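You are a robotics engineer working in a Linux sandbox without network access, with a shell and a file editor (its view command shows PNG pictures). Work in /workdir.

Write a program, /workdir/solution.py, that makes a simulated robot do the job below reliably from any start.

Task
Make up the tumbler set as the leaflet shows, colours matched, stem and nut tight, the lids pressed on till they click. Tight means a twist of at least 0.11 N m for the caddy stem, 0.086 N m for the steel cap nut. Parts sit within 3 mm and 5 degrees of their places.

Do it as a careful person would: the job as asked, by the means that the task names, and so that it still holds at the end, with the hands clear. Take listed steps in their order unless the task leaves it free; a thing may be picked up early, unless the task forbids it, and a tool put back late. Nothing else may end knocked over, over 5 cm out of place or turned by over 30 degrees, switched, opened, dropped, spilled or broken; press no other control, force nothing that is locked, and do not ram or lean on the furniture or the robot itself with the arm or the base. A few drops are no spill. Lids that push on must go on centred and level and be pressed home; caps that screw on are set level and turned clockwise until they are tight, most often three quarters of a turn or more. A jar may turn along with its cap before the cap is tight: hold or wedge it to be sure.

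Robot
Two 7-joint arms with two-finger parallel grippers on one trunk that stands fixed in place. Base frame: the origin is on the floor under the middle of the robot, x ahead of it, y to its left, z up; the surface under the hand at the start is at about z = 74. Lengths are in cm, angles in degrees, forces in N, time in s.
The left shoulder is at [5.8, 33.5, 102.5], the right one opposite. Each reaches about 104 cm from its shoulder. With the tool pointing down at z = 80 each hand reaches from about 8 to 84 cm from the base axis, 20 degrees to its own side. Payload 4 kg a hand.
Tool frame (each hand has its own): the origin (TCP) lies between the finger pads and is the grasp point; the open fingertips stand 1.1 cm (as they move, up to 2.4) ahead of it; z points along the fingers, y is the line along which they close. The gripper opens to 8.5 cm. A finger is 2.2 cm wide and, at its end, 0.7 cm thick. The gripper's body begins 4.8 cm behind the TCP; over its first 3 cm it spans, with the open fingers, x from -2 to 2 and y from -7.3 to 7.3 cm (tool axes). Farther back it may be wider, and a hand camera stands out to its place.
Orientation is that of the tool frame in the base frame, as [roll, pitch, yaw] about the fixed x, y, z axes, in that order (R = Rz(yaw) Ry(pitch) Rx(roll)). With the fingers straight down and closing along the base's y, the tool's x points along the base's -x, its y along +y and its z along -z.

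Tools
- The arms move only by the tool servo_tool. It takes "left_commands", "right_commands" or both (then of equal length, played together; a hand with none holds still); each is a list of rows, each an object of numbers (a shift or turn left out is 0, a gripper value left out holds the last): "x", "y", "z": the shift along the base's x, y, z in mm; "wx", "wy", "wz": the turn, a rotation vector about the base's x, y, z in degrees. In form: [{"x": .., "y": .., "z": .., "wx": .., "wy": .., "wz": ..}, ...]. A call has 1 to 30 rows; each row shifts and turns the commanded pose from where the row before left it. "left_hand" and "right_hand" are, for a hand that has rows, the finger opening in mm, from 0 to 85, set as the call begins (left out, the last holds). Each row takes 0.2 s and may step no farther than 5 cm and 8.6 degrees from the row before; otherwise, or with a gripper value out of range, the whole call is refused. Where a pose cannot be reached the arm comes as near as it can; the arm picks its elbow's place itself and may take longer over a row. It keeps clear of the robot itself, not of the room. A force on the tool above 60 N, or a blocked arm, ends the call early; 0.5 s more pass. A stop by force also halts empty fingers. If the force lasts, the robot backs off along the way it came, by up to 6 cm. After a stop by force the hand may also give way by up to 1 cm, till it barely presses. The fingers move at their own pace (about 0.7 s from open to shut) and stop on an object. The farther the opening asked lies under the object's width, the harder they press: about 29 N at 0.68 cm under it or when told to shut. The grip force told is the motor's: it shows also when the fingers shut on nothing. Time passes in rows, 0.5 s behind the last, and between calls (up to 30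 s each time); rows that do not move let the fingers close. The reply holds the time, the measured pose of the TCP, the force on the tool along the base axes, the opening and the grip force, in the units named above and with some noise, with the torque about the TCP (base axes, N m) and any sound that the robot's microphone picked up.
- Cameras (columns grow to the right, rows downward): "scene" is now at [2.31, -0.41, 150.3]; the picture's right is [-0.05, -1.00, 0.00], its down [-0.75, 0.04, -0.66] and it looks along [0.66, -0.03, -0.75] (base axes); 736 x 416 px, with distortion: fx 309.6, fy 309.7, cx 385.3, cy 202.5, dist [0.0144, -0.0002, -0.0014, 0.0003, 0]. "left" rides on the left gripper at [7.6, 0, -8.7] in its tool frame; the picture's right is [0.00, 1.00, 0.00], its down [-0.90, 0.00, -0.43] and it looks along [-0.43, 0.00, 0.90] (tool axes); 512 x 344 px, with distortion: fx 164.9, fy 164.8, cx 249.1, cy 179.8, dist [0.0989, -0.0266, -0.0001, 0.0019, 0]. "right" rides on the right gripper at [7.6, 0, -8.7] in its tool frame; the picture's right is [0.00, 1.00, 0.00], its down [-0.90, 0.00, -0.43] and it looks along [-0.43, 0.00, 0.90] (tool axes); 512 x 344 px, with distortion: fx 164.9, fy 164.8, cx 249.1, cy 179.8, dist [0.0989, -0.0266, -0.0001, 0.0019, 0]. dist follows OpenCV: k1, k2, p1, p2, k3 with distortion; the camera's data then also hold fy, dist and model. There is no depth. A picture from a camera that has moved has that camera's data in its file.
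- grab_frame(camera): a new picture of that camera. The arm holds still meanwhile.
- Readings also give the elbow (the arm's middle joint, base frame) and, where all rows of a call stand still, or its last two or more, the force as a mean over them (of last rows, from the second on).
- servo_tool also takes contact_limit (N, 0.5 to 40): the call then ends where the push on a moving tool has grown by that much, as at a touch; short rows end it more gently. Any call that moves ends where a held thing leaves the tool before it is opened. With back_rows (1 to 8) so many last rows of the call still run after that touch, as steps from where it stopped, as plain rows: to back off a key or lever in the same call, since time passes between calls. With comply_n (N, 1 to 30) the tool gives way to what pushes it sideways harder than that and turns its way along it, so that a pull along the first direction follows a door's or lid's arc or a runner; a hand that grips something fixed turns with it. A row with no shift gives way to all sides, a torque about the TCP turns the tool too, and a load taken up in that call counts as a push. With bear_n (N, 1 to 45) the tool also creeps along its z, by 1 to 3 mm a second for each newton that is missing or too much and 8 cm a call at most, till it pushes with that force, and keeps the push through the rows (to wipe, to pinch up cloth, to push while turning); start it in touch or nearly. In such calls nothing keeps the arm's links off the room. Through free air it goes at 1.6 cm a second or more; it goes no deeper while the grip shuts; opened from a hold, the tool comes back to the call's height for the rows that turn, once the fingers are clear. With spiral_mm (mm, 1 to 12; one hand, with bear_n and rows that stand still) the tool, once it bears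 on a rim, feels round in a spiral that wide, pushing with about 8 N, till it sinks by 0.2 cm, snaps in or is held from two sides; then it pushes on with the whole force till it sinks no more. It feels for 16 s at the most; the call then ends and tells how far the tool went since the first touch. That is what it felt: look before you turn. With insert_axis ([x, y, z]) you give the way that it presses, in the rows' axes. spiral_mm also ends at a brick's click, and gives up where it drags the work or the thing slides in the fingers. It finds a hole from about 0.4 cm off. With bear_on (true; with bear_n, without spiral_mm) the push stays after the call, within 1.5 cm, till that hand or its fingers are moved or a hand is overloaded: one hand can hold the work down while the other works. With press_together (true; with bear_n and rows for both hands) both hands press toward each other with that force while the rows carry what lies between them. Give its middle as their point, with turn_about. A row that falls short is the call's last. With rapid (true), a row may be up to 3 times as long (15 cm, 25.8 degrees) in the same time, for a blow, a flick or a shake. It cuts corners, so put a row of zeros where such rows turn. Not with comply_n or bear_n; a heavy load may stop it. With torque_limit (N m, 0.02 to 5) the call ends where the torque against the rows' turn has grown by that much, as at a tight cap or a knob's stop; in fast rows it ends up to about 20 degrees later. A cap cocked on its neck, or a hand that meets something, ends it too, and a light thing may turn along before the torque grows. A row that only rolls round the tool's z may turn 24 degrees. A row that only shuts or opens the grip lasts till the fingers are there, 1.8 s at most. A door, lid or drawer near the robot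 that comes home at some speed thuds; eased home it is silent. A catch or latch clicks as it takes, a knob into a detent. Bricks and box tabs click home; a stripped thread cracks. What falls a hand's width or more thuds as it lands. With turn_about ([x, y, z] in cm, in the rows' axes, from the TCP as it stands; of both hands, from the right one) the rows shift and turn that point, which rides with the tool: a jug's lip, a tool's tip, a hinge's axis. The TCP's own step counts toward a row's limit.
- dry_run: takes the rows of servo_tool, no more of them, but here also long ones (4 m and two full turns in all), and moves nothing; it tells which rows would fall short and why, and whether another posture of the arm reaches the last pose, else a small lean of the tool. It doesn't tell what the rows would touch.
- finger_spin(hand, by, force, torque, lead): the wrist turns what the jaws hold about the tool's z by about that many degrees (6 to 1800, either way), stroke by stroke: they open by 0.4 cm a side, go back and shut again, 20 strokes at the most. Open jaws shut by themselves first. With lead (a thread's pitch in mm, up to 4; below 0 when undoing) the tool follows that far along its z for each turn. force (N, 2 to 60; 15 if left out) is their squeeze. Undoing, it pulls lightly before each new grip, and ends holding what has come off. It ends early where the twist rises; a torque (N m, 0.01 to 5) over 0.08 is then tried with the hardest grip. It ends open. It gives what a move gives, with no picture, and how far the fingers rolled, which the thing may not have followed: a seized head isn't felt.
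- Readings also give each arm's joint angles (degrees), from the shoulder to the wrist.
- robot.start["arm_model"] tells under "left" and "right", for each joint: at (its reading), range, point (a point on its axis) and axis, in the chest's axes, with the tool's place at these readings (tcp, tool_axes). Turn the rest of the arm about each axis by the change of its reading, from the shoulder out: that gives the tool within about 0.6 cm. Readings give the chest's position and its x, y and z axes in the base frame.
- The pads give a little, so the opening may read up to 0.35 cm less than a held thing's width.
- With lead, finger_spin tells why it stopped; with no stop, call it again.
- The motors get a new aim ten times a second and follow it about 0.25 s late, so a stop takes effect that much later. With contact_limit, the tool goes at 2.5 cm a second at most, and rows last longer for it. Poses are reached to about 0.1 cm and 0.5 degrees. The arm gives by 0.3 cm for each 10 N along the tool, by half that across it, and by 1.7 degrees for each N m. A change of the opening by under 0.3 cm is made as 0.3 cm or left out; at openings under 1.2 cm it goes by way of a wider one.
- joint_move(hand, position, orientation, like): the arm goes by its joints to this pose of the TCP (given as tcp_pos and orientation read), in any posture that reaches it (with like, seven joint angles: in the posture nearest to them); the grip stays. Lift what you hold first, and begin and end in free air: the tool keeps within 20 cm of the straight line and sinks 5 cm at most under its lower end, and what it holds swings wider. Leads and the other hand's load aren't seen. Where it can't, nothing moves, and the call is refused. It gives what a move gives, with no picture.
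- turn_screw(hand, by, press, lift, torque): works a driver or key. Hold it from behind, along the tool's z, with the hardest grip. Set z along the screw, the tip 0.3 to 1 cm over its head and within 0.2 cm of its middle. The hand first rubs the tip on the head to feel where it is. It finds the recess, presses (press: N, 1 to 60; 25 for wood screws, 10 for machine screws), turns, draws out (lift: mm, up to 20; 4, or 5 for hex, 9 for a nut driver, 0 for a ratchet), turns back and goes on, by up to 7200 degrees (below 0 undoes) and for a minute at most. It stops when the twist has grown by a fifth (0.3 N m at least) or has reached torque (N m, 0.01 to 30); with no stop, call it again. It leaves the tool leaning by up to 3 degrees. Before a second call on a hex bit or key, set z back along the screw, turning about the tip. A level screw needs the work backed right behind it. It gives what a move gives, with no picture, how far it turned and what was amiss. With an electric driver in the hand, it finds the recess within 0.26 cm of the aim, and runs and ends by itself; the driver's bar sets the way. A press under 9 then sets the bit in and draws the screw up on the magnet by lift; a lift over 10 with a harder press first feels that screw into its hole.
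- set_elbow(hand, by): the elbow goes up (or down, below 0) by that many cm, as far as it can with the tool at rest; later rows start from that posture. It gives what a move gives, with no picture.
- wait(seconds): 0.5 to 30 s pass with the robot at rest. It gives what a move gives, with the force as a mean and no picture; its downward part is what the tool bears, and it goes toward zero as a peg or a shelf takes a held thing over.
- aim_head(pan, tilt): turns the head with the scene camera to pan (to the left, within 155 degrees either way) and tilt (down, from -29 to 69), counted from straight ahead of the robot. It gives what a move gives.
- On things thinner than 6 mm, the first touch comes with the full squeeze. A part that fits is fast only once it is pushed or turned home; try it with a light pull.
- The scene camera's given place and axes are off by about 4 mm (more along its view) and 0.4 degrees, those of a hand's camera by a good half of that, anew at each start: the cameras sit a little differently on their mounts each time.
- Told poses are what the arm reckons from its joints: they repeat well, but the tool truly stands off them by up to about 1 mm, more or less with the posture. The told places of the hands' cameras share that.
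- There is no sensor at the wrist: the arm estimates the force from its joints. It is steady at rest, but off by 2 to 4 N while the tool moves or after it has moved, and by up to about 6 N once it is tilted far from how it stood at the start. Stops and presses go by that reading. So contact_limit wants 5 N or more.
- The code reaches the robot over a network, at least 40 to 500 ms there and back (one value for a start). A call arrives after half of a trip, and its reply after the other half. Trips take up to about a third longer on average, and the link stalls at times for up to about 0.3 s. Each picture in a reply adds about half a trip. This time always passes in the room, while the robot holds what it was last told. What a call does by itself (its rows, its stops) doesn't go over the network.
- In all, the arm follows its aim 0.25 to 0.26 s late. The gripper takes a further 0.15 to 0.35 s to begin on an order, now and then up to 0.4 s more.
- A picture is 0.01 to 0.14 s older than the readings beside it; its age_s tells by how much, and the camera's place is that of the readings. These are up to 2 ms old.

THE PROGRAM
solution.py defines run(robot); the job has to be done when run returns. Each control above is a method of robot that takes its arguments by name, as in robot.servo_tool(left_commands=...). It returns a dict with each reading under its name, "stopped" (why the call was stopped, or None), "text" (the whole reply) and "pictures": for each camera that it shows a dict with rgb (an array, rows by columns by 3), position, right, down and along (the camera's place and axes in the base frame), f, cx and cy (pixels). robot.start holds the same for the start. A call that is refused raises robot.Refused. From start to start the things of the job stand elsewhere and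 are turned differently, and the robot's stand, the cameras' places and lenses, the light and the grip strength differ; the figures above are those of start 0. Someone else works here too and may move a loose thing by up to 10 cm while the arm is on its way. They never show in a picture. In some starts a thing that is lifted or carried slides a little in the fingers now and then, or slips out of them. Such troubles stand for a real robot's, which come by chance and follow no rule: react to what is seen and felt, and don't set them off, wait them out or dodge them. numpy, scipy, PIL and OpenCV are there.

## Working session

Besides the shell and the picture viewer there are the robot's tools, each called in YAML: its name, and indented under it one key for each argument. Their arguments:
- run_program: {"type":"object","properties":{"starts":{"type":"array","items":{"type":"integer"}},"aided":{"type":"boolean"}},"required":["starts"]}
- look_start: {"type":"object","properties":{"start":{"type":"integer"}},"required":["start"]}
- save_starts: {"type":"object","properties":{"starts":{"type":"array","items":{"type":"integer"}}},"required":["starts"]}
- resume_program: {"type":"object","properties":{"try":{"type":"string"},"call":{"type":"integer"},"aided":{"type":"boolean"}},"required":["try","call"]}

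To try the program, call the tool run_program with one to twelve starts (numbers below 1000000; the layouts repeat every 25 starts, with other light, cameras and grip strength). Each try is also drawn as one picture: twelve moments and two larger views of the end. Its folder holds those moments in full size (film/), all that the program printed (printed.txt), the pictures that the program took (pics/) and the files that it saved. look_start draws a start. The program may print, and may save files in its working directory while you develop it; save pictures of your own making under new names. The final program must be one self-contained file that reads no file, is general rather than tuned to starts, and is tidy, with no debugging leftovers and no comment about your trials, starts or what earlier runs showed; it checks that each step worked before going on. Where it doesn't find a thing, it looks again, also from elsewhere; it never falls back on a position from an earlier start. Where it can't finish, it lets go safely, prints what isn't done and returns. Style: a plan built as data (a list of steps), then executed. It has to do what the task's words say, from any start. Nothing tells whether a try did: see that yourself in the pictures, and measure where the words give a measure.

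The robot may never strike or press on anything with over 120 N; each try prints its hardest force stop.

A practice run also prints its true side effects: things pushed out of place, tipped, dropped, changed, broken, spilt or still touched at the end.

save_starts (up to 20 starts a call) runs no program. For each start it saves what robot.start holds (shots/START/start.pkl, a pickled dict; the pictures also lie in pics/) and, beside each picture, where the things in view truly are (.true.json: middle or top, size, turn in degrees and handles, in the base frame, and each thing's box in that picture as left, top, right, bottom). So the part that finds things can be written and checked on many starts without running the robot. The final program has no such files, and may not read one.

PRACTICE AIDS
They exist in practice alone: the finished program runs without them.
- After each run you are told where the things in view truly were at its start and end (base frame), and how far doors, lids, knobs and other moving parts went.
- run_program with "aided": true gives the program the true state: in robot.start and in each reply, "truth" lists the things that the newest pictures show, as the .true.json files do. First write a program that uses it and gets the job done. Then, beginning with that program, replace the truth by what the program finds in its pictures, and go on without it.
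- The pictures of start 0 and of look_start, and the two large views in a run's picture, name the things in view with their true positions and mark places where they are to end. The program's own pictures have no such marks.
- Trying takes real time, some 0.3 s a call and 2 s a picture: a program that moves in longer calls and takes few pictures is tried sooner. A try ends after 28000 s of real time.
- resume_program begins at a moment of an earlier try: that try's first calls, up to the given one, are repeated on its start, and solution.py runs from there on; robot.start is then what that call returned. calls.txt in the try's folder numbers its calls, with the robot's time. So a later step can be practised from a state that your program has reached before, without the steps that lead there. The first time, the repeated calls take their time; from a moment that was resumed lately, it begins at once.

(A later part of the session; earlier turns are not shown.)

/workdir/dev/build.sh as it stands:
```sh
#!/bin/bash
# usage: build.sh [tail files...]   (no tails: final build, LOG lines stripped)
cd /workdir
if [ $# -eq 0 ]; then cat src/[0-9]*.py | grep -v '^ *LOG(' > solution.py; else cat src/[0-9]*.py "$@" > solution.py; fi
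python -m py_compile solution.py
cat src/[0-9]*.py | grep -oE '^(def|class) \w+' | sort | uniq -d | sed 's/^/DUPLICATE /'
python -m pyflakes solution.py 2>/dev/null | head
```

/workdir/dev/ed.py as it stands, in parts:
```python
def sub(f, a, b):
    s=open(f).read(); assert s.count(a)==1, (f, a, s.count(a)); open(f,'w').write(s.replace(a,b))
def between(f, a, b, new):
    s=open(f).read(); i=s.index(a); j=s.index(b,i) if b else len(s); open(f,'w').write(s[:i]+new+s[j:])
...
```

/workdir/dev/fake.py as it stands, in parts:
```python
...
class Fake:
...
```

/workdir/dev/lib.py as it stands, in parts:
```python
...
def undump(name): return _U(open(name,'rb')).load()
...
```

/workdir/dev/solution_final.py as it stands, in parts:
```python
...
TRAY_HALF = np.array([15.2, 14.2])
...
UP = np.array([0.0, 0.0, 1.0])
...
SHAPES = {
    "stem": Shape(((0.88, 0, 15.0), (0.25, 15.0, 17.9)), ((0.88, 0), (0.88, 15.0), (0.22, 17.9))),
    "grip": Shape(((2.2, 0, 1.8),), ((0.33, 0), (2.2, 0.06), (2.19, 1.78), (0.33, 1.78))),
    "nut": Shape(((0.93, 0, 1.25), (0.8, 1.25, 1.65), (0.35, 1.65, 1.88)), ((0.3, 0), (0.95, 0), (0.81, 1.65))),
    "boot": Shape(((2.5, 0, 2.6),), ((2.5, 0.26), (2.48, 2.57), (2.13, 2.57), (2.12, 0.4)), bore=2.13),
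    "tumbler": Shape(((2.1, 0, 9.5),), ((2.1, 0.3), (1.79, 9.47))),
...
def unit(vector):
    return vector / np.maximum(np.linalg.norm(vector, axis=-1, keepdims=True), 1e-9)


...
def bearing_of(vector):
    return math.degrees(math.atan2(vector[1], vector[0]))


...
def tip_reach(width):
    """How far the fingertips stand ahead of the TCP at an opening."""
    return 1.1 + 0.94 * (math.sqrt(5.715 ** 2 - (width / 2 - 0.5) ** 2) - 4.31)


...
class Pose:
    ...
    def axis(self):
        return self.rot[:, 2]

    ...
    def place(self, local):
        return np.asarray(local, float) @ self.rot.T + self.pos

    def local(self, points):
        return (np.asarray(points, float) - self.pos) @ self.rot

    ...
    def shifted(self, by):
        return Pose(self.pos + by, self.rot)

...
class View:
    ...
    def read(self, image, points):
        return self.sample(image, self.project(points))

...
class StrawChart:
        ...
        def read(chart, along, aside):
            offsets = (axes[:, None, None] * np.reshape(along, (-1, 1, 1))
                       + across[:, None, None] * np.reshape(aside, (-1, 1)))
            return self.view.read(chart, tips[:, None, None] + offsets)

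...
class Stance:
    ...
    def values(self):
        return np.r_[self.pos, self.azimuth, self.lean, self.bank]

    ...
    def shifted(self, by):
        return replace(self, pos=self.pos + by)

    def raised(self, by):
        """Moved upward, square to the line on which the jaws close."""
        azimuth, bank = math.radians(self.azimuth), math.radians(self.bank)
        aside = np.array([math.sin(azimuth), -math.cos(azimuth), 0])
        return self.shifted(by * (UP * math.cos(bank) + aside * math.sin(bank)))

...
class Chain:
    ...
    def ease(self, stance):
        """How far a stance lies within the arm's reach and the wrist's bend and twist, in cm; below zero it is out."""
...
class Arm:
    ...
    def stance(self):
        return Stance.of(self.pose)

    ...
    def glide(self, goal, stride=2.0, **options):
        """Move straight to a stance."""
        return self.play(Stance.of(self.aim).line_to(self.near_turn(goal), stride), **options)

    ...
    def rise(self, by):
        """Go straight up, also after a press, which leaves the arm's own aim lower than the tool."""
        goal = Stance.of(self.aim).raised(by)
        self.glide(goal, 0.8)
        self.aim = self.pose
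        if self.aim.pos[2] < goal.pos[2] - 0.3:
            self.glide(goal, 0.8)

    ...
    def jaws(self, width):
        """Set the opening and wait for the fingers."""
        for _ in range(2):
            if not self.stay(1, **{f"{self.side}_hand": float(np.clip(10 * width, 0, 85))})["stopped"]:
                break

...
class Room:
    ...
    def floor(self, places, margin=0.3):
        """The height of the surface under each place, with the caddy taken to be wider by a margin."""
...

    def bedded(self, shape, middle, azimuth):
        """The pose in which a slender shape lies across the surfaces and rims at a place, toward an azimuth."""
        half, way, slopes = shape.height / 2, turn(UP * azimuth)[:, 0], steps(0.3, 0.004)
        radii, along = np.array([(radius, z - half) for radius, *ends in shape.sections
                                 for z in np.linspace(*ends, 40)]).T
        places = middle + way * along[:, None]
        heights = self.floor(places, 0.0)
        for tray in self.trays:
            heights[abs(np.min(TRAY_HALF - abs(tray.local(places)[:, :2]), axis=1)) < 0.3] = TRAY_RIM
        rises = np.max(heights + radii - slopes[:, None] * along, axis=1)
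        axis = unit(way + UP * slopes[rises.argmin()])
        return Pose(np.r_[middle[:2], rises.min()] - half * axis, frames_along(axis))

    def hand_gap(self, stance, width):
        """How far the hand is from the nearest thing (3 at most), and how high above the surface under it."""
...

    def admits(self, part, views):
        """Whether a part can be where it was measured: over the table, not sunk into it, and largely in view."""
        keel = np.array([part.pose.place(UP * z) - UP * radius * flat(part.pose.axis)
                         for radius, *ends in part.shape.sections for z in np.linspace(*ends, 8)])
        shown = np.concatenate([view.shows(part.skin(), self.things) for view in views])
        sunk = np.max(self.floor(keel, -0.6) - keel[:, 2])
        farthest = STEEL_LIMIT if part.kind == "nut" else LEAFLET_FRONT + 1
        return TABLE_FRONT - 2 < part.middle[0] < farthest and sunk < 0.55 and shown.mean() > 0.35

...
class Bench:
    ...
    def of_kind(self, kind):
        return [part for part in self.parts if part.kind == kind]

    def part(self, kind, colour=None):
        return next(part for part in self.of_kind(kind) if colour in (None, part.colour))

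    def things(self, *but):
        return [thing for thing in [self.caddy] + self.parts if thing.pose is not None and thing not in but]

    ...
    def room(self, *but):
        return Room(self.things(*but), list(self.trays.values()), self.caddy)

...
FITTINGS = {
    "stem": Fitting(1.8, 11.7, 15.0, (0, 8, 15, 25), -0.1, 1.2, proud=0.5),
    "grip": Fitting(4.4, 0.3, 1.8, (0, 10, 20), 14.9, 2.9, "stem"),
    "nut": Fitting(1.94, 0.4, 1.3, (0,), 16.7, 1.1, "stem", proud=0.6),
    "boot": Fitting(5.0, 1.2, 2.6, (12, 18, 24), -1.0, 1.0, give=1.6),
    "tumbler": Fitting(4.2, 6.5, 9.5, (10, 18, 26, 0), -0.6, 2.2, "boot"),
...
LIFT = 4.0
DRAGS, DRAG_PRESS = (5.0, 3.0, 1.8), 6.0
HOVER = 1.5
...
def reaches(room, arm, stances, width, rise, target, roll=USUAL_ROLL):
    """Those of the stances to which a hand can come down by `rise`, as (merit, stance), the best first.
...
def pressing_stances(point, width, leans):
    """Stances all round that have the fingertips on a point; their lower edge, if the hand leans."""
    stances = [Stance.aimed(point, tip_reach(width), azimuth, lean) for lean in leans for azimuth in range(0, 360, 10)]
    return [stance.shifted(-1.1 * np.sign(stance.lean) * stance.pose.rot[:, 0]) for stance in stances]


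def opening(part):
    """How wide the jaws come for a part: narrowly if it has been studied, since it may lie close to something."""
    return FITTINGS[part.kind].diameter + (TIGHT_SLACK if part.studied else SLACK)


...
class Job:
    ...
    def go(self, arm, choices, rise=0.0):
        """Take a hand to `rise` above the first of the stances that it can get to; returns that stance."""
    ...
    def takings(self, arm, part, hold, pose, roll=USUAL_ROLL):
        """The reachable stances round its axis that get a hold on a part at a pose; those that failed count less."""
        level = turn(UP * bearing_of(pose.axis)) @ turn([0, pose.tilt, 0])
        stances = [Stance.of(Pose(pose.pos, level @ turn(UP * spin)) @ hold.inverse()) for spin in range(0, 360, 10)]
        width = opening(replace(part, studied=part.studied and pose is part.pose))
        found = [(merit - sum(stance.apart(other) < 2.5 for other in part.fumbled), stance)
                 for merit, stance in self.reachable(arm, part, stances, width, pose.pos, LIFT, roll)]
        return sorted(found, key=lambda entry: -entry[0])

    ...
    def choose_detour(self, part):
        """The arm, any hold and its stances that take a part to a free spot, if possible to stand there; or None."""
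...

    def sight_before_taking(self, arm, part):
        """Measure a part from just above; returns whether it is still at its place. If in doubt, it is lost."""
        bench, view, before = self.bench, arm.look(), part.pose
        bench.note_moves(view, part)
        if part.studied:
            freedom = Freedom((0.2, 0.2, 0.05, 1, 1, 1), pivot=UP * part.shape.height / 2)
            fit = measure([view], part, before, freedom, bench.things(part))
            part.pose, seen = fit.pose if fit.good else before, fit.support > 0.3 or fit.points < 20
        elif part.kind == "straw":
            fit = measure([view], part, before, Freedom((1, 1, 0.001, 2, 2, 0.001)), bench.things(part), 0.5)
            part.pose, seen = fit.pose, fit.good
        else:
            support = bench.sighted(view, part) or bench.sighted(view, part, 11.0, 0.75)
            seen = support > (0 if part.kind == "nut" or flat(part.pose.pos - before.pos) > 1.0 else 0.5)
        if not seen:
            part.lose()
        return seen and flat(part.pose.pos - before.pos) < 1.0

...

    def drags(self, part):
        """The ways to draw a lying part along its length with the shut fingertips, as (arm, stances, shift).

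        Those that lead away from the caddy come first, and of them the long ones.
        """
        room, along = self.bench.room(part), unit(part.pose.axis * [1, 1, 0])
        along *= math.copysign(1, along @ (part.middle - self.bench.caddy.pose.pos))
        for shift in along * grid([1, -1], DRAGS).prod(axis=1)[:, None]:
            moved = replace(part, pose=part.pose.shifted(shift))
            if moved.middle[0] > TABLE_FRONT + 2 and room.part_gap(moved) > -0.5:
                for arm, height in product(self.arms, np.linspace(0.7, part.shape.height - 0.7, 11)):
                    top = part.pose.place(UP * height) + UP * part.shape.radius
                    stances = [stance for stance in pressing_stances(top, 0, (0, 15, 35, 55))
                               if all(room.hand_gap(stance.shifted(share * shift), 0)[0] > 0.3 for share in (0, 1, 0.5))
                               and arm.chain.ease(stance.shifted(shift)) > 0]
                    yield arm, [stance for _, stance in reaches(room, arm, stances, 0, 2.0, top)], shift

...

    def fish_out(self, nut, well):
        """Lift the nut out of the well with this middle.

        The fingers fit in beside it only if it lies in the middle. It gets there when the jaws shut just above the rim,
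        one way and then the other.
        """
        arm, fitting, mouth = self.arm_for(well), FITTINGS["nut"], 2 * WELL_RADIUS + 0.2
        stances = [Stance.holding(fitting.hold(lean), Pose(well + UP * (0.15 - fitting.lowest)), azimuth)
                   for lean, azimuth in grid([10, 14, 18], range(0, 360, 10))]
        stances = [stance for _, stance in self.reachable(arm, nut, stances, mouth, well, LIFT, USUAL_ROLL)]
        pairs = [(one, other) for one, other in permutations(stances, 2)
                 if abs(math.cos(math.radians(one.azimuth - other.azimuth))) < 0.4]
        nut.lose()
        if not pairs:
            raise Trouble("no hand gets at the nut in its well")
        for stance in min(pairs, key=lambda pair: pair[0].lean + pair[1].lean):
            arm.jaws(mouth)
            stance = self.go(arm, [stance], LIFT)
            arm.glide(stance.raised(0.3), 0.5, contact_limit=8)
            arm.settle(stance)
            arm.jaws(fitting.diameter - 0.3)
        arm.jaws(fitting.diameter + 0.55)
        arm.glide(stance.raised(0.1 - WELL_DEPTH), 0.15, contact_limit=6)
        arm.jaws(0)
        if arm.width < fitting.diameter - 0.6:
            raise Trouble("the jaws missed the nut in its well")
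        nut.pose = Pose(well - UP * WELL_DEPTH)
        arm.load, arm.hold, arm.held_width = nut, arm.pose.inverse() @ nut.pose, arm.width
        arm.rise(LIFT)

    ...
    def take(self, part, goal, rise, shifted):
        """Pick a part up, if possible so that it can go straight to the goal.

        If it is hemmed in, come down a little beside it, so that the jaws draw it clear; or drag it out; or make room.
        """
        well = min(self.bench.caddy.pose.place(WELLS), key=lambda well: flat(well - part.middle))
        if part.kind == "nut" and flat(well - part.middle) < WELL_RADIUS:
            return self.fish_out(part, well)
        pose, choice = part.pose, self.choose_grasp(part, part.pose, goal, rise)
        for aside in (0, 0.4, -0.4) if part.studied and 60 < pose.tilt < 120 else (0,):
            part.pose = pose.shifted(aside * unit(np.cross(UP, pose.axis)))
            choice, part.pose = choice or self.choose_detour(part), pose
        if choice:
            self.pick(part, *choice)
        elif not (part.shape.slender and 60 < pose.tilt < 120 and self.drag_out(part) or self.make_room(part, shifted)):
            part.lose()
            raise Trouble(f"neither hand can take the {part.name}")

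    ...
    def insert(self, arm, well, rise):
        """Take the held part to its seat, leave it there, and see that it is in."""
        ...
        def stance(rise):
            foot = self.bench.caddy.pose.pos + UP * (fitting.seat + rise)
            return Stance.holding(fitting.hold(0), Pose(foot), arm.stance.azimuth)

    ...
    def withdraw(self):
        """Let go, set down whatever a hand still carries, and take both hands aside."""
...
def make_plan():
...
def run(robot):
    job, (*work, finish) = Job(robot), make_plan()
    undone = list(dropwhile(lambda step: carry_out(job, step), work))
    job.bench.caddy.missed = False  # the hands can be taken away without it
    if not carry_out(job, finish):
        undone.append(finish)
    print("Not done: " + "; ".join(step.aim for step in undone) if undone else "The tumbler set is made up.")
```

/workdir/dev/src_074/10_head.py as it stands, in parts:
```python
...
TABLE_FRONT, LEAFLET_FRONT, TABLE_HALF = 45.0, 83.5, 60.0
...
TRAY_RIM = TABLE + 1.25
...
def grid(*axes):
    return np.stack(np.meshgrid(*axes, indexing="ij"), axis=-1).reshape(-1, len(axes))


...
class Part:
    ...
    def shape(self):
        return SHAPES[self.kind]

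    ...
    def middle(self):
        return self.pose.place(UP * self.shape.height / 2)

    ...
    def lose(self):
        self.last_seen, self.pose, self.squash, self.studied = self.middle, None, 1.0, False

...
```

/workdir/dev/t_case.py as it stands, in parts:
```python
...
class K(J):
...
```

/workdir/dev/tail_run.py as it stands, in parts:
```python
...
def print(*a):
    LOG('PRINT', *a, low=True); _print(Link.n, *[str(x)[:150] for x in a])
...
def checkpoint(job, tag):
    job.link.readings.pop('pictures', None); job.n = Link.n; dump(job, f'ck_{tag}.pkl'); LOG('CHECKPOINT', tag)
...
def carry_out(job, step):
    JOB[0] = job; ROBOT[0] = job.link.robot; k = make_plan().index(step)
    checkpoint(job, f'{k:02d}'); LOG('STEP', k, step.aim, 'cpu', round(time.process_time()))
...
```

```bash
cd /workdir && cat dev/t_plan.py | head -60; cat > dev/t_rim.py <<'E'
exec(open('/workdir/dev/t_case.py').read())
def setup(run):
    n=int(run.split('start')[1])%25; f=Fake(n); job=K(f); job.f=f; job.log=''; job.bench=undump(f'/workdir/runs/{run}/ck_22.pkl').bench; job.withdraw(); return job
def cases(job):
    for side,tray in job.bench.trays.items():
        inner=-1 if side=='left' else 1
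        for wall,(pt,along,out) in dict(inner=([0,inner*TRAY_HALF[1],0],[1,0,0],[0,inner,0]),near=([-TRAY_HALF[0],0,0],[0,inner,0],[-1,0,0])).items():
            for io in (1,-1):
                for s in (-5,4):
                    for d in (1,-1):
                        m=tray.place(np.array(pt)+s*np.array(along)+io*0.9*np.array(out)); az=bearing_of(tray.rot@np.array(along)*d)
                        yield f'{side} {wall} {"out" if io>0 else "in "} s{s} d{d}', job.bench.room().bedded(SHAPES['straw'],m,az)
if __name__=='__main__' and args[0]!='-':
    job=setup(args[0]); print(job.bench.caddy.pose.pos,[(t.pos,t.yaw) for t in job.bench.trays.values()],len(job.bench.caddy.parts))
    p=job.bench.of_kind('straw')[0]; p.studied=True
    for i,(name,pose) in enumerate(cases(job)):
        if not name.startswith(args[1]) or i%2!=int(args[2]): continue
        out=''; t0=time.time()
        for aside in (0,.4,-.4):
            p.pose=pose.shifted(aside*unit(np.cross(UP,pose.axis))); c=job.choose_detour(p)
            if c:
                st=c[2][0]; loc=st.pose.local(job.bench.room(p).points); inn=(abs(loc[:,0])<1.1)&(abs(loc[:,1])<1.1)&(loc[:,2]<tip_reach(1.2)+.1)&(loc[:,2]>-3)
                out=f'aside {aside} L{st.lean:.0f} b{st.bank:.0f} h{-c[1].pos@c[1].axis:.1f} rim-in-jaws {inn.sum()}'; break
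        p.pose=pose
        if not out: out='drag '+str(next((s.round(1) for a,st,s in job.drags(p) if st),None))
        print(name,p.middle,pose.axis.round(1),out,f'{time.time()-t0:.0f}s',flush=True)
E
export OMP_NUM_THREADS=1 OPENBLAS_NUM_THREADS=1; timeout 400 python dev/t_rim.py 066_start160 right 0 > /tmp/a0 2>&1 & timeout 400 python dev/t_rim.py 066_start160 right 1 > /tmp/a1 2>&1; wait; cat /tmp/a0 /tmp/a1
```

```text
import sys; sys.path.insert(0,'/workdir/dev')
from fake import *
import lib
def look(arm):
    if arm.load: arm.load.pose=arm.pose@arm.hold
Arm.look=look
class J(Job):
    def check_caddy(s,arm): pass
    def sight_before_taking(s,arm,part): s.f.gripw=FITTINGS[part.kind].diameter; return True
    def measure_load(s,*a,**k): return Fit(None,1,100)
    def measure_fitted(s,*a): return True
    def find_foot(s,*a): pass
    def lower(s,arm,seated): arm.glide(seated); return True
    def let_go(s,arm,foot,width=None):
        p=arm.load; s.log+=f' {p.colour[0]}{p.kind[0]}:{arm.side[0]}{arm.stance.lean:.0f}/{arm.stance.azimuth%360:.0f}'; Job.let_go(s,arm,foot)
    def put_down(s,*a): s.log+=' *'; Job.put_down(s,*a)
Bench.caddy_sighted=lambda *a:True; Bench.knocked_out=lambda *a:False
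st=Fake.servo_tool
def servo(s,**k):
    if k.get('contact_limit')==5:
        for h in s.C:
            if h+'_commands' in k: k[h+'_commands']=k[h+'_commands'][:-3]
    for h in s.C:
        if k.get(h+'_hand')==0: k[h+'_hand']=10*s.gripw
    r=st(s,**k); r['text']='snap'; r.update({h+'_grasp_force':0 for h in s.C}); return r
Fake.servo_tool=servo
import copy; rt=Room.route; T=[]; ALL=[]
def route(*a):
    t=time.process_time(); r=rt(*a); T.append((round(time.process_time()-t,1),r and len(r))); ALL.append(copy.deepcopy((a,r))); return r
Room.route=route
for n in map(int,[a for a in sys.argv[1:] if a!='-v']):
    VERBOSE[0]='-v' in sys.argv; T.clear()
    t0=time.time(); f=Fake(n); f.scene=pic(f'/workdir/runs/005_start{n}/x_scene.pkl'); job=J(f); job.f=f; job.log=''; job.survey(); b=job.bench
    b.part('nut').pose=spot(handview(f'/workdir/runs/005_start{n}/x_r0.pkl'),b.part('nut'),list(b.trays.values()),b.things())[0]
    try:
        for arm in job.arms[::-1]:
            inward = unit((arm.chain.shoulder - b.caddy.pose.pos) * [1, 1, 0])
            for height, swing, lean in CALIBRATION_VIEWS:
                job.go(arm, [Stance(b.caddy.pose.pos + back * inward + UP * height, 180 + arm.chain.outward * swing, lean) for back in (2, 5, 8, 11)])
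            if arm.side=='right': job.draw_caddy_near(arm)
        for step in make_plan()[1:]:
            if step.action is Job.screw_down: continue
            try: step.action(job,*step.arguments)
            except Trouble as e:
                job.log+=f' [{step.aim}: {e}]'
                if step.action is Job.fit:
                    part=job.part_for(step.arguments[0],(step.arguments+(None,))[1]); part.pose=Pose(job.seat(part.kind,(step.arguments+(None,))[1])); b.caddy.parts.append(part)
                for a in job.arms: a.load=None
    except Trouble as e: job.log+=f' [{e}]'
    print(n,job.log,f'calls {f.calls} clock {f.clock:.0f} cpu {time.time()-t0:.0f} routes {len(T)} {sum(t for t,_ in T):.0f}s', 'failed',sum(not t[1] for t in T),flush=True); dump(ALL,f'/tmp/routes{n}.pkl'); ALL.clear()
[57.67 -1.22 76.2 ] [(array([64.4 , 28.8 , 75.25]), 0.0), (array([ 64.4 , -28.8 ,  75.25]), 0.0)] 15
right inner out s-5 d1 [ 59.4  -13.7   74.53] [1. 0. 0.] drag [5. 0. 0.] 8s
right inner out s4 d1 [ 68.4  -13.7   74.53] [1. 0. 0.] drag [5. 0. 0.] 7s
right inner in  s-5 d1 [ 59.4  -15.5   75.13] [1. 0. 0.] aside 0.4 L1 b0 h4.3 rim-in-jaws 3 5s
right inner in  s4 d1 [ 68.4  -15.5   75.13] [1. 0. 0.] aside 0.4 L1 b0 h7.0 rim-in-jaws 3 4s
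right near out s-5 d1 [ 48.3  -33.8   74.53] [0. 1. 0.] drag [-0. -5. -0.] 5s
right near out s4 d1 [ 48.3  -24.8   74.53] [0. 1. 0.] drag [-0. -5. -0.] 6s
right near in  s-5 d1 [ 50.1  -33.8   75.13] [0. 1. 0.] aside 0 L-1 b-20 h4.3 rim-in-jaws 3 2s
right near in  s4 d1 [ 50.1  -24.8   75.13] [0. 1. 0.] aside 0 L1 b20 h4.3 rim-in-jaws 3 2s
[57.67 -1.22 76.2 ] [(array([64.4 , 28.8 , 75.25]), 0.0), (array([ 64.4 , -28.8 ,  75.25]), 0.0)] 15
right inner out s-5 d-1 [ 59.4  -13.7   74.53] [-1. -0.  0.] drag [ 5.  0. -0.] 10s
right inner out s4 d-1 [ 68.4  -13.7   74.53] [-1. -0.  0.] drag [ 5.  0. -0.] 9s
right inner in  s-5 d-1 [ 59.4  -15.5   75.13] [-1. -0.  0.] aside -0.4 L-1 b-0 h9.7 rim-in-jaws 2 8s
right inner in  s4 d-1 [ 68.4  -15.5   75.13] [-1. -0.  0.] aside -0.4 L-1 b-0 h7.0 rim-in-jaws 3 7s
right near out s-5 d-1 [ 48.3  -33.8   74.53] [ 0. -1.  0.] drag [ 0. -5.  0.] 5s
right near out s4 d-1 [ 48.3  -24.8   74.53] [ 0. -1.  0.] drag [ 0. -5.  0.] 5s
right near in  s-5 d-1 [ 50.1  -33.8   75.13] [ 0. -1.  0.] aside 0 L-1 b20 h1.6 rim-in-jaws 2 2s
right near in  s4 d-1 [ 50.1  -24.8   75.13] [ 0. -1.  0.] aside 0 L-1 b20 h4.3 rim-in-jaws 3 5s
```

```bash
cd /workdir && grep -n '"stem": Shape\|def slender\|def radius' -A2 src/10_head.py; cat > /tmp/e.py <<'E'
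import sys; sys.path.insert(0,'/workdir/dev')
from ed import *
sub(R,'''    def bedded(self, shape, middle, azimuth):''','''    def ground(self, places):
        """The height of what a thing would lie on at each place, be it a surface or the rim of a tray."""
        heights = self.floor(places, 0.0)
        for tray in self.trays:
            heights[abs(np.min(TRAY_HALF - abs(tray.local(places)[:, :2]), axis=1)) < 0.3] = TRAY_RIM
        return heights

    def bedded(self, shape, middle, azimuth):''')
sub(R,'''        places = middle + way * along[:, None]
        heights = self.floor(places, 0.0)
        for tray in self.trays:
            heights[abs(np.min(TRAY_HALF - abs(tray.local(places)[:, :2]), axis=1)) < 0.3] = TRAY_RIM
        rises = np.max(heights + radii - slopes[:, None] * along, axis=1)
''','''        rises = np.max(self.ground(middle + way * along[:, None]) + radii - slopes[:, None] * along, axis=1)
''')
sub(R,'''    def admits(self, part, views):''','''    def lets_pass(self, part, shift):
        """Whether a lying slender part can be shifted so far without leaving the table or running into a step."""
        lead = max(part.pose.place(UP * np.array([[0], [part.shape.height]])), key=lambda end: end @ shift)
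        heights = self.ground(lead + shift * np.linspace(0, 1, 80)[:, None])
        return (part.middle[0] + shift[0] > TABLE_FRONT + 2 and lead[0] + shift[0] < max(lead[0], LEAFLET_FRONT)
                and abs(part.middle[1] + shift[1]) < TABLE_HALF - 5
                and heights.max() <= max(heights[0], lead[2] - part.shape.radius))

    def admits(self, part, views):''')
sub(J,'''DRAGS, DRAG_PRESS = (5.0, 3.0, 1.8), 6.0''','''DRAGS, ROLL, DRAG_PRESS = (5.0, 3.0, 1.8), 1.6, 6.0''')
sub(J,'''        width = opening(replace(part, studied=part.studied and pose is part.pose))
''','''        if part.shape.slender and pose.tilt > 60:
            room, shut = self.bench.room(part), FITTINGS[part.kind].diameter
            stances = [stance for stance in stances if abs(stance.bank) < 31 and room.hand_gap(stance, shut)[0] > 0.2]
        width = opening(replace(part, studied=part.studied and pose is part.pose))
''')
sub(J,'''        """The reachable stances round its axis that get a hold on a part at a pose; those that failed count less."""''',
'''        """The reachable stances round its axis that get a hold on a part at a pose; those that failed count less.

        A slender part may lie against a rim, which must not get between the jaws with it.
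        """''')
sub(J,'''    def sight_before_taking(self, arm, part):''','''    def detour_after(self, part, shift):
        """The detour that would be chosen if a part lay so far from where it does; or None."""
        pose, part.pose = part.pose, part.pose.shifted(shift)
        choice, part.pose = self.choose_detour(part), pose
        return choice

    def sight_before_taking(self, arm, part):''')
between(J,'    def drags(self, part):','    def fish_out(','''    def drag_shifts(self, part):
        """The shifts by which a lying part may be rolled aside or drawn along its length.

        First come those on the shortest way to where a hand can take it, then those that lead away from the caddy.
        """
        room, along = self.bench.room(part), unit(part.pose.axis * [1, 1, 0])
        along *= math.copysign(1, along @ (part.middle - self.bench.caddy.pose.pos))
        for shift in (side * ROLL * np.cross(UP, along) for side in (1, -1)):
            if room.lets_pass(part, shift) and self.detour_after(part, 1.5 * shift):
                yield shift
        ways = [along, -along]
        for distance in np.arange(3.0, 22, 3):
            for way in [way for way in ways if room.lets_pass(part, distance * way)]:
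                if self.detour_after(part, distance * way):
                    ways = [other for other in ways if other is not way]
                    yield from (length * way for length in DRAGS if length <= distance)
        shifts = along * grid([1, -1], DRAGS).prod(axis=1)[:, None]
        yield from (shift for shift in shifts if room.lets_pass(part, shift))

    def drags(self, part, shift):
        """The ways to shift a lying part with the shut fingertips, as (arm, stances, the way that the fingers go).

        To roll it, they lie flat across it and go twice as far as it does.
        """
        room, rolled = self.bench.room(part), abs(unit(shift) @ part.pose.axis) < 0.5
        heights, stroke = np.linspace(0.7, part.shape.height - 0.7, 11), 2 * shift if rolled else shift
        for arm, height in product(self.arms, heights[:-4:-1] - 0.6 if rolled else heights):
            top = part.pose.place(UP * height) + UP * part.shape.radius - (stroke - shift) / 2
            stances = [stance for stance in pressing_stances(top, 0, (0,) if rolled else (0, 15, 35, 55))
                       if (not rolled or abs(stance.pose.rot[:, 0] @ unit(shift)) > 0.9)
                       and all(room.hand_gap(stance.shifted(share * stroke), 0)[0] > 0.3 for share in (0, 1, 0.5))
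                       and arm.chain.ease(stance.shifted(stroke)) > 0]
            yield arm, [stance for _, stance in reaches(room, arm, stances, 0, 2.0, top)], stroke

    def drag_out(self, part):
        """Drag a slender part out of a narrow place, after which it has to be found again; returns whether it can."""
        for shift in self.drag_shifts(part):
            for arm, stances, stroke in self.drags(part, shift):
                if stances:
                    arm.jaws(0)
                if self.way(arm, stances, 2.0):
                    arm.glide(self.go(arm, stances, 2.0).raised(-0.6), 0.15, contact_limit=5)
                    LOG("drag", part.name, arm.side, arm.stance.values, shift, low=True)
                    arm.glide(arm.stance.shifted(stroke), 0.3, bear_n=DRAG_PRESS, insert_axis=[0, 0, -1])
                    part.pose = part.pose.shifted(shift)
                    part.lose()
                    arm.rise(2.0)
                    return True
        return False

''')
sub(J,'''            part.pose = pose.shifted(aside * unit(np.cross(UP, pose.axis)))
            choice, part.pose = choice or self.choose_detour(part), pose
''','''            choice = choice or self.detour_after(part, aside * unit(np.cross(UP, pose.axis)))
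''')
E
python /tmp/e.py && grep -n "^ROLL\|[^_]ROLL\b" src/*.py | head; grep -n "^def unit" -A4 src/10_head.py; grep -n "def shifted" -A3 src/10_head.py
cat > dev/t_rim2.py <<'E'
import sys; A_=sys.argv[1:]; sys.argv=[sys.argv[0],'-']
exec(open('/workdir/dev/t_rim.py').read())
job=setup(A_[0]); print(job.bench.caddy.pose.pos,[(t.pos,t.yaw) for t in job.bench.trays.values()],len(job.bench.caddy.parts))
p=job.bench.of_kind('straw')[0]; p.studied=True
for i,(name,pose) in enumerate(cases(job)):
    if not name.startswith(A_[1]) or i%2!=int(A_[2]): continue
    out=''; t0=time.time(); p.pose=pose; m=p.middle
    for k in range(7):
        c=None
        for aside in (0,.4,-.4):
            c=job.detour_after(p,aside*unit(np.cross(UP,pose.axis)))
            if c:
                st=c[2][0]; loc=st.pose.local(job.bench.room(p).points); inn=(abs(loc[:,0])<1.1)&(abs(loc[:,1])<1.1)&(loc[:,2]<tip_reach(1.2)+.1)&(loc[:,2]>-3)
                out+=f' TAKE aside {aside} L{st.lean:.0f} b{st.bank:.0f} h{-c[1].pos@c[1].axis:.1f} rim-in-jaws {inn.sum()}'; break
        if c: break
        s=next((s for s in job.drag_shifts(p) if any(st for a,st,_ in job.drags(p,s))),None)
        if s is None: out+=' STUCK'; break
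        out+=f' {s[:2].round(1)}'; p.pose=p.pose.shifted(s)
    print(name,m,pose.axis.round(1),out,f'{time.time()-t0:.0f}s',flush=True)
E
export OMP_NUM_THREADS=1 OPENBLAS_NUM_THREADS=1; timeout 500 python dev/t_rim2.py 066_start160 right 0 > /tmp/a0 2>&1 & timeout 500 python dev/t_rim2.py 066_start160 right 1 > /tmp/a1 2>&1; wait; cat /tmp/a0 /tmp/a1
```

```text
51:    def radius(self):
52-        return max(section[0] for section in self.sections)
53-
--
59:    def slender(self):
60-        return self.height > 8 * self.radius
61-
--
71:    "stem": Shape(((0.88, 0, 15.0), (0.25, 15.0, 17.9)), ((0.88, 0), (0.88, 15.0), (0.22, 17.9))),
72-    "grip": Shape(((2.2, 0, 1.8),), ((0.33, 0), (2.2, 0.06), (2.19, 1.78), (0.33, 1.78))),
73-    "nut": Shape(((0.93, 0, 1.25), (0.8, 1.25, 1.65), (0.35, 1.65, 1.88)), ((0.3, 0), (0.95, 0), (0.81, 1.65))),
src/60_job.py:81:DRAGS, ROLL, DRAG_PRESS = (5.0, 3.0, 1.8), 1.6, 6.0
src/60_job.py:627:        for shift in (side * ROLL * np.cross(UP, along) for side in (1, -1)):
109:def unit(vector):
110-    return vector / np.maximum(np.linalg.norm(vector, axis=-1, keepdims=True), 1e-9)
111-
112-
113-def angle_between(first, second):
203:    def shifted(self, by):
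204-        return Pose(self.pos + by, self.rot)
205-
206-    def __matmul__(self, other):
[57.67 -1.22 76.2 ] [(array([64.4 , 28.8 , 75.25]), 0.0), (array([ 64.4 , -28.8 ,  75.25]), 0.0)] 15
right inner out s-5 d1 [ 59.4  -13.7   74.53] [1. 0. 0.]  [-5. -0.] [-3. -0.] TAKE aside 0 L1 b0 h1.6 rim-in-jaws 0 52s
right inner out s4 d1 [ 68.4  -13.7   74.53] [1. 0. 0.]  [-5. -0.] [-5. -0.] [-5. -0.] TAKE aside 0 L21 b0 h0.7 rim-in-jaws 0 99s
right inner in  s-5 d1 [ 59.4  -15.5   75.13] [1. 0. 0.]  [-0.  -1.6] TAKE aside 0 L1 b0 h7.0 rim-in-jaws 0 13s
right inner in  s4 d1 [ 68.4  -15.5   75.13] [1. 0. 0.]  [-0.  -1.6] TAKE aside 0 L1 b0 h7.0 rim-in-jaws 0 13s
right near out s-5 d1 [ 48.3  -33.8   74.53] [0. 1. 0.]  [-0. -5.] TAKE aside 0 L-21 b-0 h0.7 rim-in-jaws 0 15s
right near out s4 d1 [ 48.3  -24.8   74.53] [0. 1. 0.]  [0. 5.] [0. 3.] TAKE aside 0 L11 b0 h12.0 rim-in-jaws 0 35s
right near in  s-5 d1 [ 50.1  -33.8   75.13] [0. 1. 0.]  TAKE aside 0.4 L-21 b-20 h0.7 rim-in-jaws 3 4s
right near in  s4 d1 [ 50.1  -24.8   75.13] [0. 1. 0.]  TAKE aside 0.4 L-21 b-20 h0.7 rim-in-jaws 3 4s
[57.67 -1.22 76.2 ] [(array([64.4 , 28.8 , 75.25]), 0.0), (array([ 64.4 , -28.8 ,  75.25]), 0.0)] 15
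right inner out s-5 d-1 [ 59.4  -13.7   74.53] [-1. -0.  0.]  [-5. -0.] [-3. -0.] TAKE aside 0 L-1 b-0 h12.4 rim-in-jaws 0 46s
right inner out s4 d-1 [ 68.4  -13.7   74.53] [-1. -0.  0.]  [-5. -0.] [-5. -0.] [-5. -0.] TAKE aside 0 L-49 b0 h14.7 rim-in-jaws 0 95s
right inner in  s-5 d-1 [ 59.4  -15.5   75.13] [-1. -0.  0.]  [ 0.  -1.6] TAKE aside 0 L-1 b-0 h7.0 rim-in-jaws 0 12s
right inner in  s4 d-1 [ 68.4  -15.5   75.13] [-1. -0.  0.]  [ 0.  -1.6] TAKE aside 0 L-1 b-0 h7.0 rim-in-jaws 0 12s
right near out s-5 d-1 [ 48.3  -33.8   74.53] [ 0. -1.  0.]  [ 0. -5.] TAKE aside 0 L-49 b0 h14.7 rim-in-jaws 0 19s
right near out s4 d-1 [ 48.3  -24.8   74.53] [ 0. -1.  0.]  [-0.  5.] [-0.  3.] TAKE aside 0 L19 b-0 h2.5 rim-in-jaws 0 38s
right near in  s-5 d-1 [ 50.1  -33.8   75.13] [ 0. -1.  0.]  TAKE aside -0.4 L-21 b20 h0.7 rim-in-jaws 3 6s
right near in  s4 d-1 [ 50.1  -24.8   75.13] [ 0. -1.  0.]  [1.6 0. ] TAKE aside 0 L1 b0 h7.0 rim-in-jaws 0 11s
```

```bash
cd /workdir && cat > /tmp/e.py <<'E'
import sys; sys.path.insert(0,'/workdir/dev')
from ed import *
sub(J,'''            room, shut = self.bench.room(part), FITTINGS[part.kind].diameter
            stances = [stance for stance in stances if abs(stance.bank) < 31 and room.hand_gap(stance, shut)[0] > 0.2]
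''','''            rims, widths = self.bench.room(*self.bench.things()), (0, FITTINGS[part.kind].diameter)
            stances = [stance for stance in stances
                       if abs(stance.bank) < 31 and all(rims.hand_gap(stance, width)[0] > 0.5 for width in widths)]
''')
E
python /tmp/e.py; cat dev/e_first.py; cat > dev/e_step0.py <<'E'

def run(robot):
    job, plan = Job(robot), make_plan()
    carry_out(job, plan[0]); checkpoint(job, '01')
E
bash dev/build.sh dev/tail_run.py dev/e_step0.py; grep -n "^class Arm" -A75 src/30_arm.py; grep -n "^class Link" -A30 src/30_arm.py; sed -n 893,935p runs/074_start141/calls.txt | tr '\n' ';'; python dev/pm.py 074_start141 879 888 893 900 904 907 911 918 922 935 938 953
```

```text
def run(robot):
    job, plan = Job(robot), make_plan()
    for step in plan[:2]:
        if not carry_out(job, step):
            print('gave up'); return
    print('first steps done')
171:class Arm:
172-    """One arm with its gripper and camera."""
173-
174-    def __init__(self, link, side):
175-        self.link, self.side = link, side
176-        self.chain = Chain(link.robot.start, side)
177-        self.aim = self.pose
178-        self.seat = self.pose.inverse() @ View(link.robot.start["pictures"][side]).told
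179-        self.mount = self.balance = self.load = self.hold = self.held_width = None
180-        self.bumps = []
181-
182-    def read(self, name):
183-        return np.array(self.link.readings[f"{self.side}_{name}"], float)
184-
185-    @property
186-    def pose(self):
187-        rotation = Rotation.from_euler("xyz", self.read("orientation"), degrees=True)
188-        return Pose(self.read("tcp_pos"), rotation.as_matrix())
189-
190-    @property
191-    def stance(self):
192-        return Stance.of(self.pose)
193-
194-    @property
195-    def width(self):
196-        return float(self.read("width"))
197-
198-    @property
199-    def hand(self):
200-        return Hand(self.chain, self.width, self.load, self.hold)
201-
202-    @property
203-    def flipped(self):
204-        """Whether the shoulder, elbow or wrist is the other way round, where the joints soon come to their ends."""
205-        elbow, wrist = self.read("elbow") - self.chain.shoulder, self.chain.posture(self.pose)[1] - self.chain.shoulder
206-        return self.read("joint angles")[[1, 5]].min() < 0 or self.chain.outward * elbow @ np.cross(UP, wrist) < 0
207-
208-    def near_turn(self, stance):
209-        """The stance, with its azimuth counted the short way round from the present one."""
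210-        now = Stance.of(self.aim).azimuth
211-        return replace(stance, azimuth=now + wrap(stance.azimuth - now))
212-
213-    def servo(self, rows, aim, **options):
214-        """Send rows that lead to a new aim, and notice if what the hand holds has left the fingers."""
215-        reply = self.link.call("servo_tool", **{f"{self.side}_commands": rows}, **options)
216-        self.aim = self.pose if reply["stopped"] or "bear_n" in options else aim
217-        if self.load and ("left the tool" in reply["text"] or self.width < self.held_width - 0.7):
218-            part, self.load = self.load, None
219-            part.pose = self.pose @ self.hold
220-            part.lose()
221-            raise Trouble(f"the {part.name} slipped out of the fingers")
222-        return reply
223-
224-    def play(self, stances, **options):
225-        """Send the tool through the stances, one row each; returns the last reply."""
226-        stances = Stance.of(self.aim).line_to(self.near_turn(stances[0]), 4.0) + stances[1:]
227-        for first in range(0, len(stances), 30):
228-            poses, rows = [self.aim] + [stance.pose for stance in stances[first:first + 30]], []
229-            for before, after in zip(poses, poses[1:]):
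230-                twist = Rotation.from_matrix(after.rot @ before.rot.T).as_rotvec(degrees=True)
231-                values = np.round(np.r_[10 * (after.pos - before.pos), twist], 4)
232-                rows.append(dict(zip(("x", "y", "z", "wx", "wy", "wz"), values.tolist())))
233-            reply = self.servo(rows, poses[-1], **options)
234-            if reply["stopped"] or np.linalg.norm(self.pose.pos - self.aim.pos) > 1.5:
235-                self.aim = self.pose
236-                break
237-        return reply
238-
239-    def sweep(self, corners):
240-        """Go through free air from corner to corner, putting the elbow back in its place whenever it strays.
241-
242-        If the hand does not get through, it goes back a little; from then on it feels its way near that place.
243-        """
244-        stride = 3.5 if not self.load else 1.5 if self.load.studied else 2.5
245-        stances = [stance for pair in zip(corners, corners[1:])
246-                   for stance in pair[0].line_to(pair[1], stride) + [pair[1]]]
153:class Link:
154-    """The robot's controls, with its newest readings."""
155-
156-    def __init__(self, robot):
157-        self.robot, self.readings = robot, dict(robot.start)
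158-
159-    def call(self, control, **arguments):
160-        try:
161-            reply = getattr(self.robot, control)(**arguments)
162-        except self.robot.Refused as refusal:
163-            raise Trouble(f"{control} was refused: {refusal}") from None
164-        self.readings.update(reply)
165-        return reply
166-
167-    def picture(self, camera):
168-        return self.call("grab_frame", camera=camera)["pictures"][camera]
169-
170-
171-class Arm:
172-    """One arm with its gripper and camera."""
173-
174-    def __init__(self, link, side):
175-        self.link, self.side = link, side
176-        self.chain = Chain(link.robot.start, side)
177-        self.aim = self.pose
178-        self.seat = self.pose.inverse() @ View(link.robot.start["pictures"][side]).told
179-        self.mount = self.balance = self.load = self.hold = self.held_width = None
180-        self.bumps = []
181-
182-    def read(self, name):
183-        return np.array(self.link.readings[f"{self.side}_{name}"], float)
893 1707.3 s servo_tool;894 1710.1 s servo_tool;895 1711.6 s servo_tool;896 1715.9 s servo_tool;897 1718.8 s servo_tool;898 1720.0 s servo_tool;899 1726.9 s servo_tool;900 1728.6 s servo_tool;901 1730.0 s set_elbow;902 1731.5 s servo_tool;903 1731.7 s grab_frame;904 1734.2 s servo_tool;905 1735.6 s servo_tool;906 1737.5 s servo_tool;907 1737.7 s grab_frame;908 1741.4 s servo_tool;909 1742.9 s servo_tool;910 1743.1 s grab_frame;911 1748.6 s servo_tool;912 1750.0 s servo_tool;913 1750.2 s grab_frame;914 1763.5 s servo_tool;915 1765.8 s servo_tool;916 1767.3 s servo_tool;917 1767.4 s grab_frame;918 1772.4 s servo_tool;919 1773.8 s servo_tool;920 1774.0 s grab_frame;921 1779.2 s servo_tool;922 1780.9 s set_elbow;923 1782.4 s servo_tool;924 1782.5 s grab_frame;925 1806.2 s servo_tool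;926 1808.6 s servo_tool;927 1810.1 s servo_tool;928 1814.4 s servo_tool;929 1818.5 s servo_tool;930 1819.8 s servo_tool;931 1820.6 s servo_tool;932 1822.5 s set_elbow;933 1829.2 s servo_tool;934 1830.9 s servo_tool;935 1832.6 s set_elbow;
```

View /tmp/m.png

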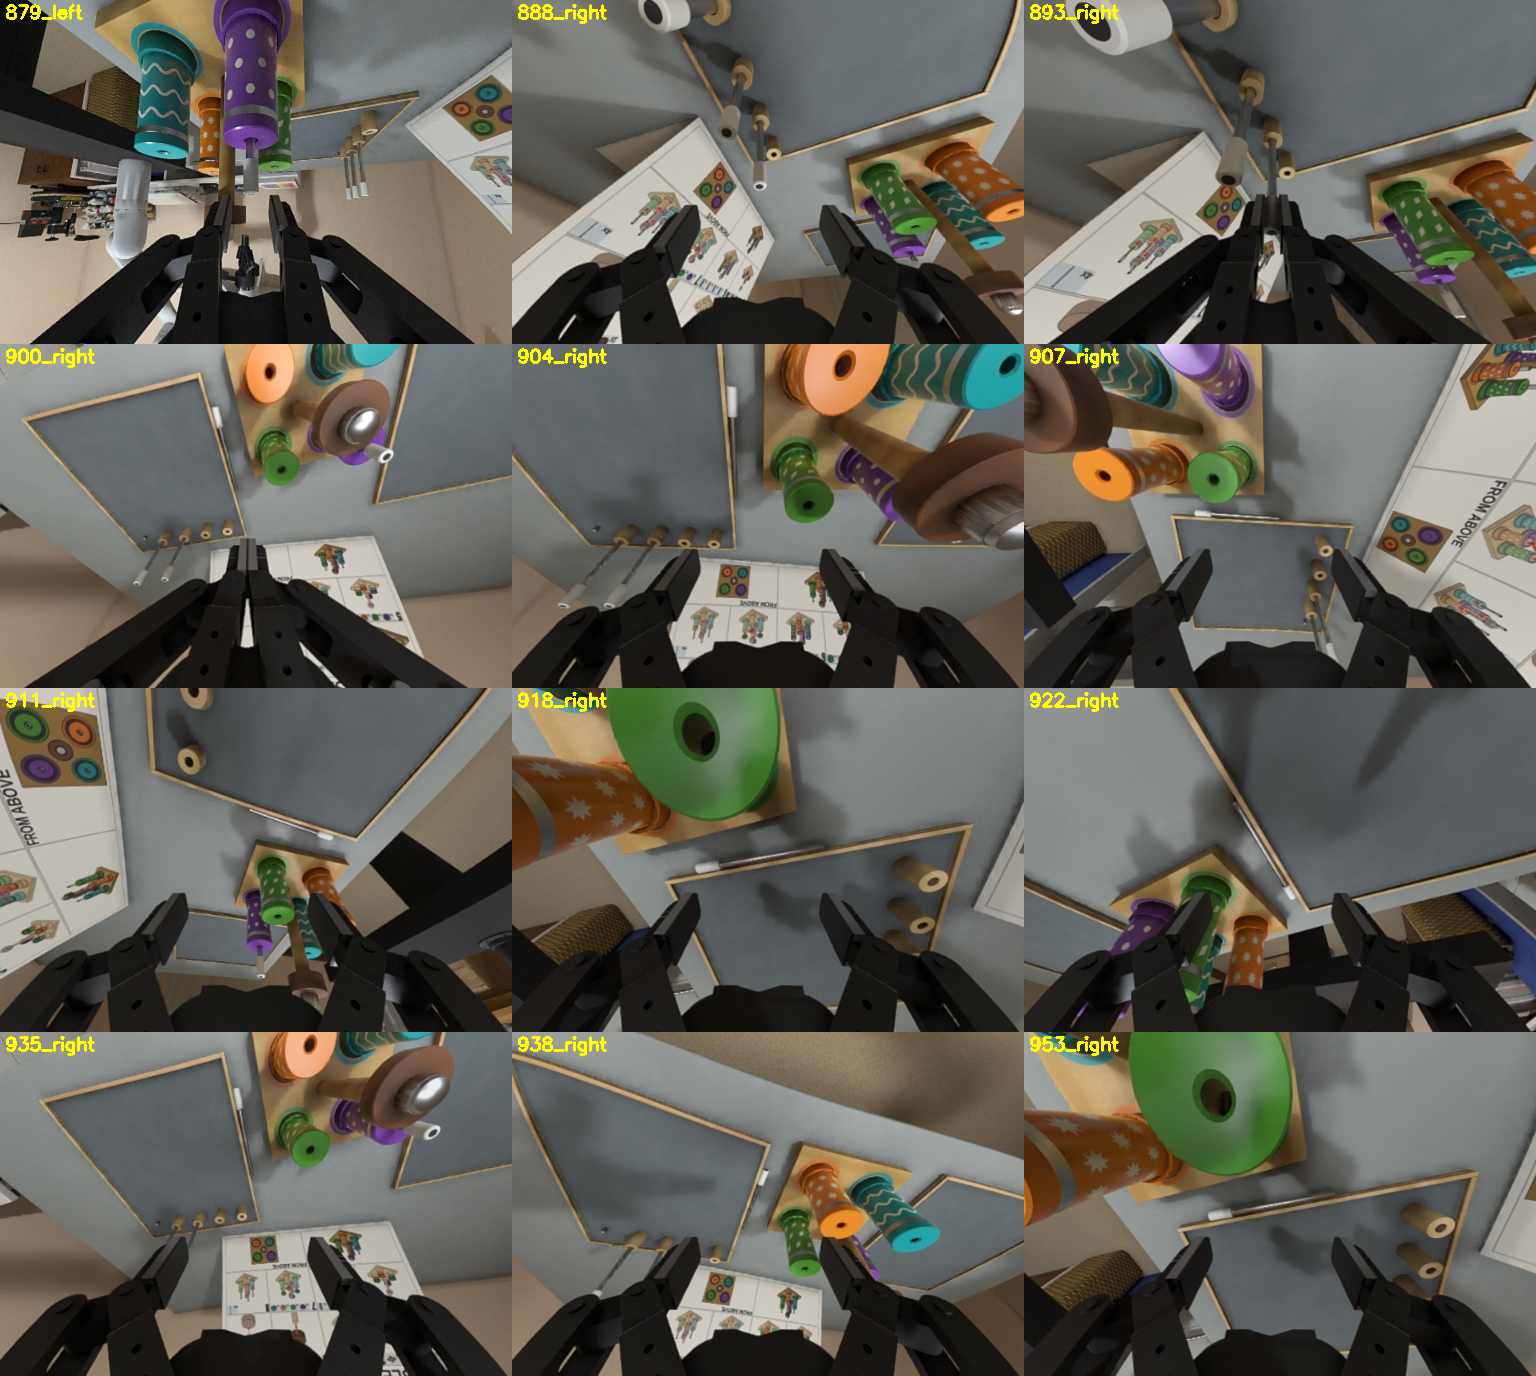

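run_program:
  starts: [141]
  aided: true

```text
start 141: the program ran to its end; ended at 96 s after 50 calls; force stops 0; side effects: none; picture: runs/075_start141/film.png
truly, at the start (base frame, cm): tumbler caddy middle [67.6, -5.0, 75.6], turned -90.0 degrees; teal silicone boot middle [61.6, 35.0, 75.9], turned -86.0 degrees; teal tumbler middle [68.4, 20.5, 79.3], turned -90.0 degrees; steel straw middle [76.5, -22.4, 81.7], turned -93.0 degrees; orange silicone boot middle [53.5, 34.7, 75.9], turned 78.0 degrees; orange tumbler middle [76.1, 20.5, 79.3], turned -90.0 degrees; steel straw middle [76.2, -27.6, 81.7], turned -93.0 degrees; green silicone boot middle [60.9, 17.5, 75.9], turned -90.0 degrees; green tumbler middle [54.4, 26.4, 79.3], turned -57.0 degrees; steel straw middle [75.9, -32.8, 81.7], turned -93.0 degrees; purple silicone boot middle [53.3, 13.1, 75.9], turned 49.0 degrees; purple tumbler middle [74.4, 30.1, 79.3], turned -104.0 degrees; steel straw middle [75.6, -38.0, 81.7], turned -93.0 degrees; round caddy grip middle [70.1, -50.8, 74.9], turned -180.0 degrees; teal tumbler lid middle [60.5, -35.9, 75.4], turned 174.0 degrees; orange tumbler lid middle [64.5, -22.8, 75.4], turned -162.0 degrees
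truly, at the end (base frame, cm): tumbler caddy middle [58.1, -5.0, 75.6], turned -90.0 degrees; teal silicone boot middle [61.6, 35.0, 75.9], turned -86.0 degrees; teal tumbler middle [68.4, 20.5, 79.3], turned -90.0 degrees; steel straw middle [76.5, -22.4, 81.7], turned -93.0 degrees; orange silicone boot middle [53.5, 34.7, 75.9], turned 78.0 degrees; orange tumbler middle [76.1, 20.5, 79.3], turned -90.0 degrees; steel straw middle [76.2, -27.6, 81.7], turned -93.0 degrees; green silicone boot middle [60.9, 17.5, 75.9], turned -90.0 degrees; green tumbler middle [54.4, 26.4, 79.3], turned -57.0 degrees; steel straw middle [75.9, -32.8, 81.7], turned -93.0 degrees; purple silicone boot middle [53.3, 13.1, 75.9], turned 49.0 degrees; purple tumbler middle [74.4, 30.1, 79.3], turned -104.0 degrees; steel straw middle [75.6, -38.0, 81.7], turned -93.0 degrees; round caddy grip middle [70.1, -50.8, 74.9], turned -180.0 degrees; teal tumbler lid middle [60.5, -35.9, 75.4], turned 174.0 degrees; orange tumbler lid middle [64.5, -22.8, 75.4], turned -162.0 degrees
```

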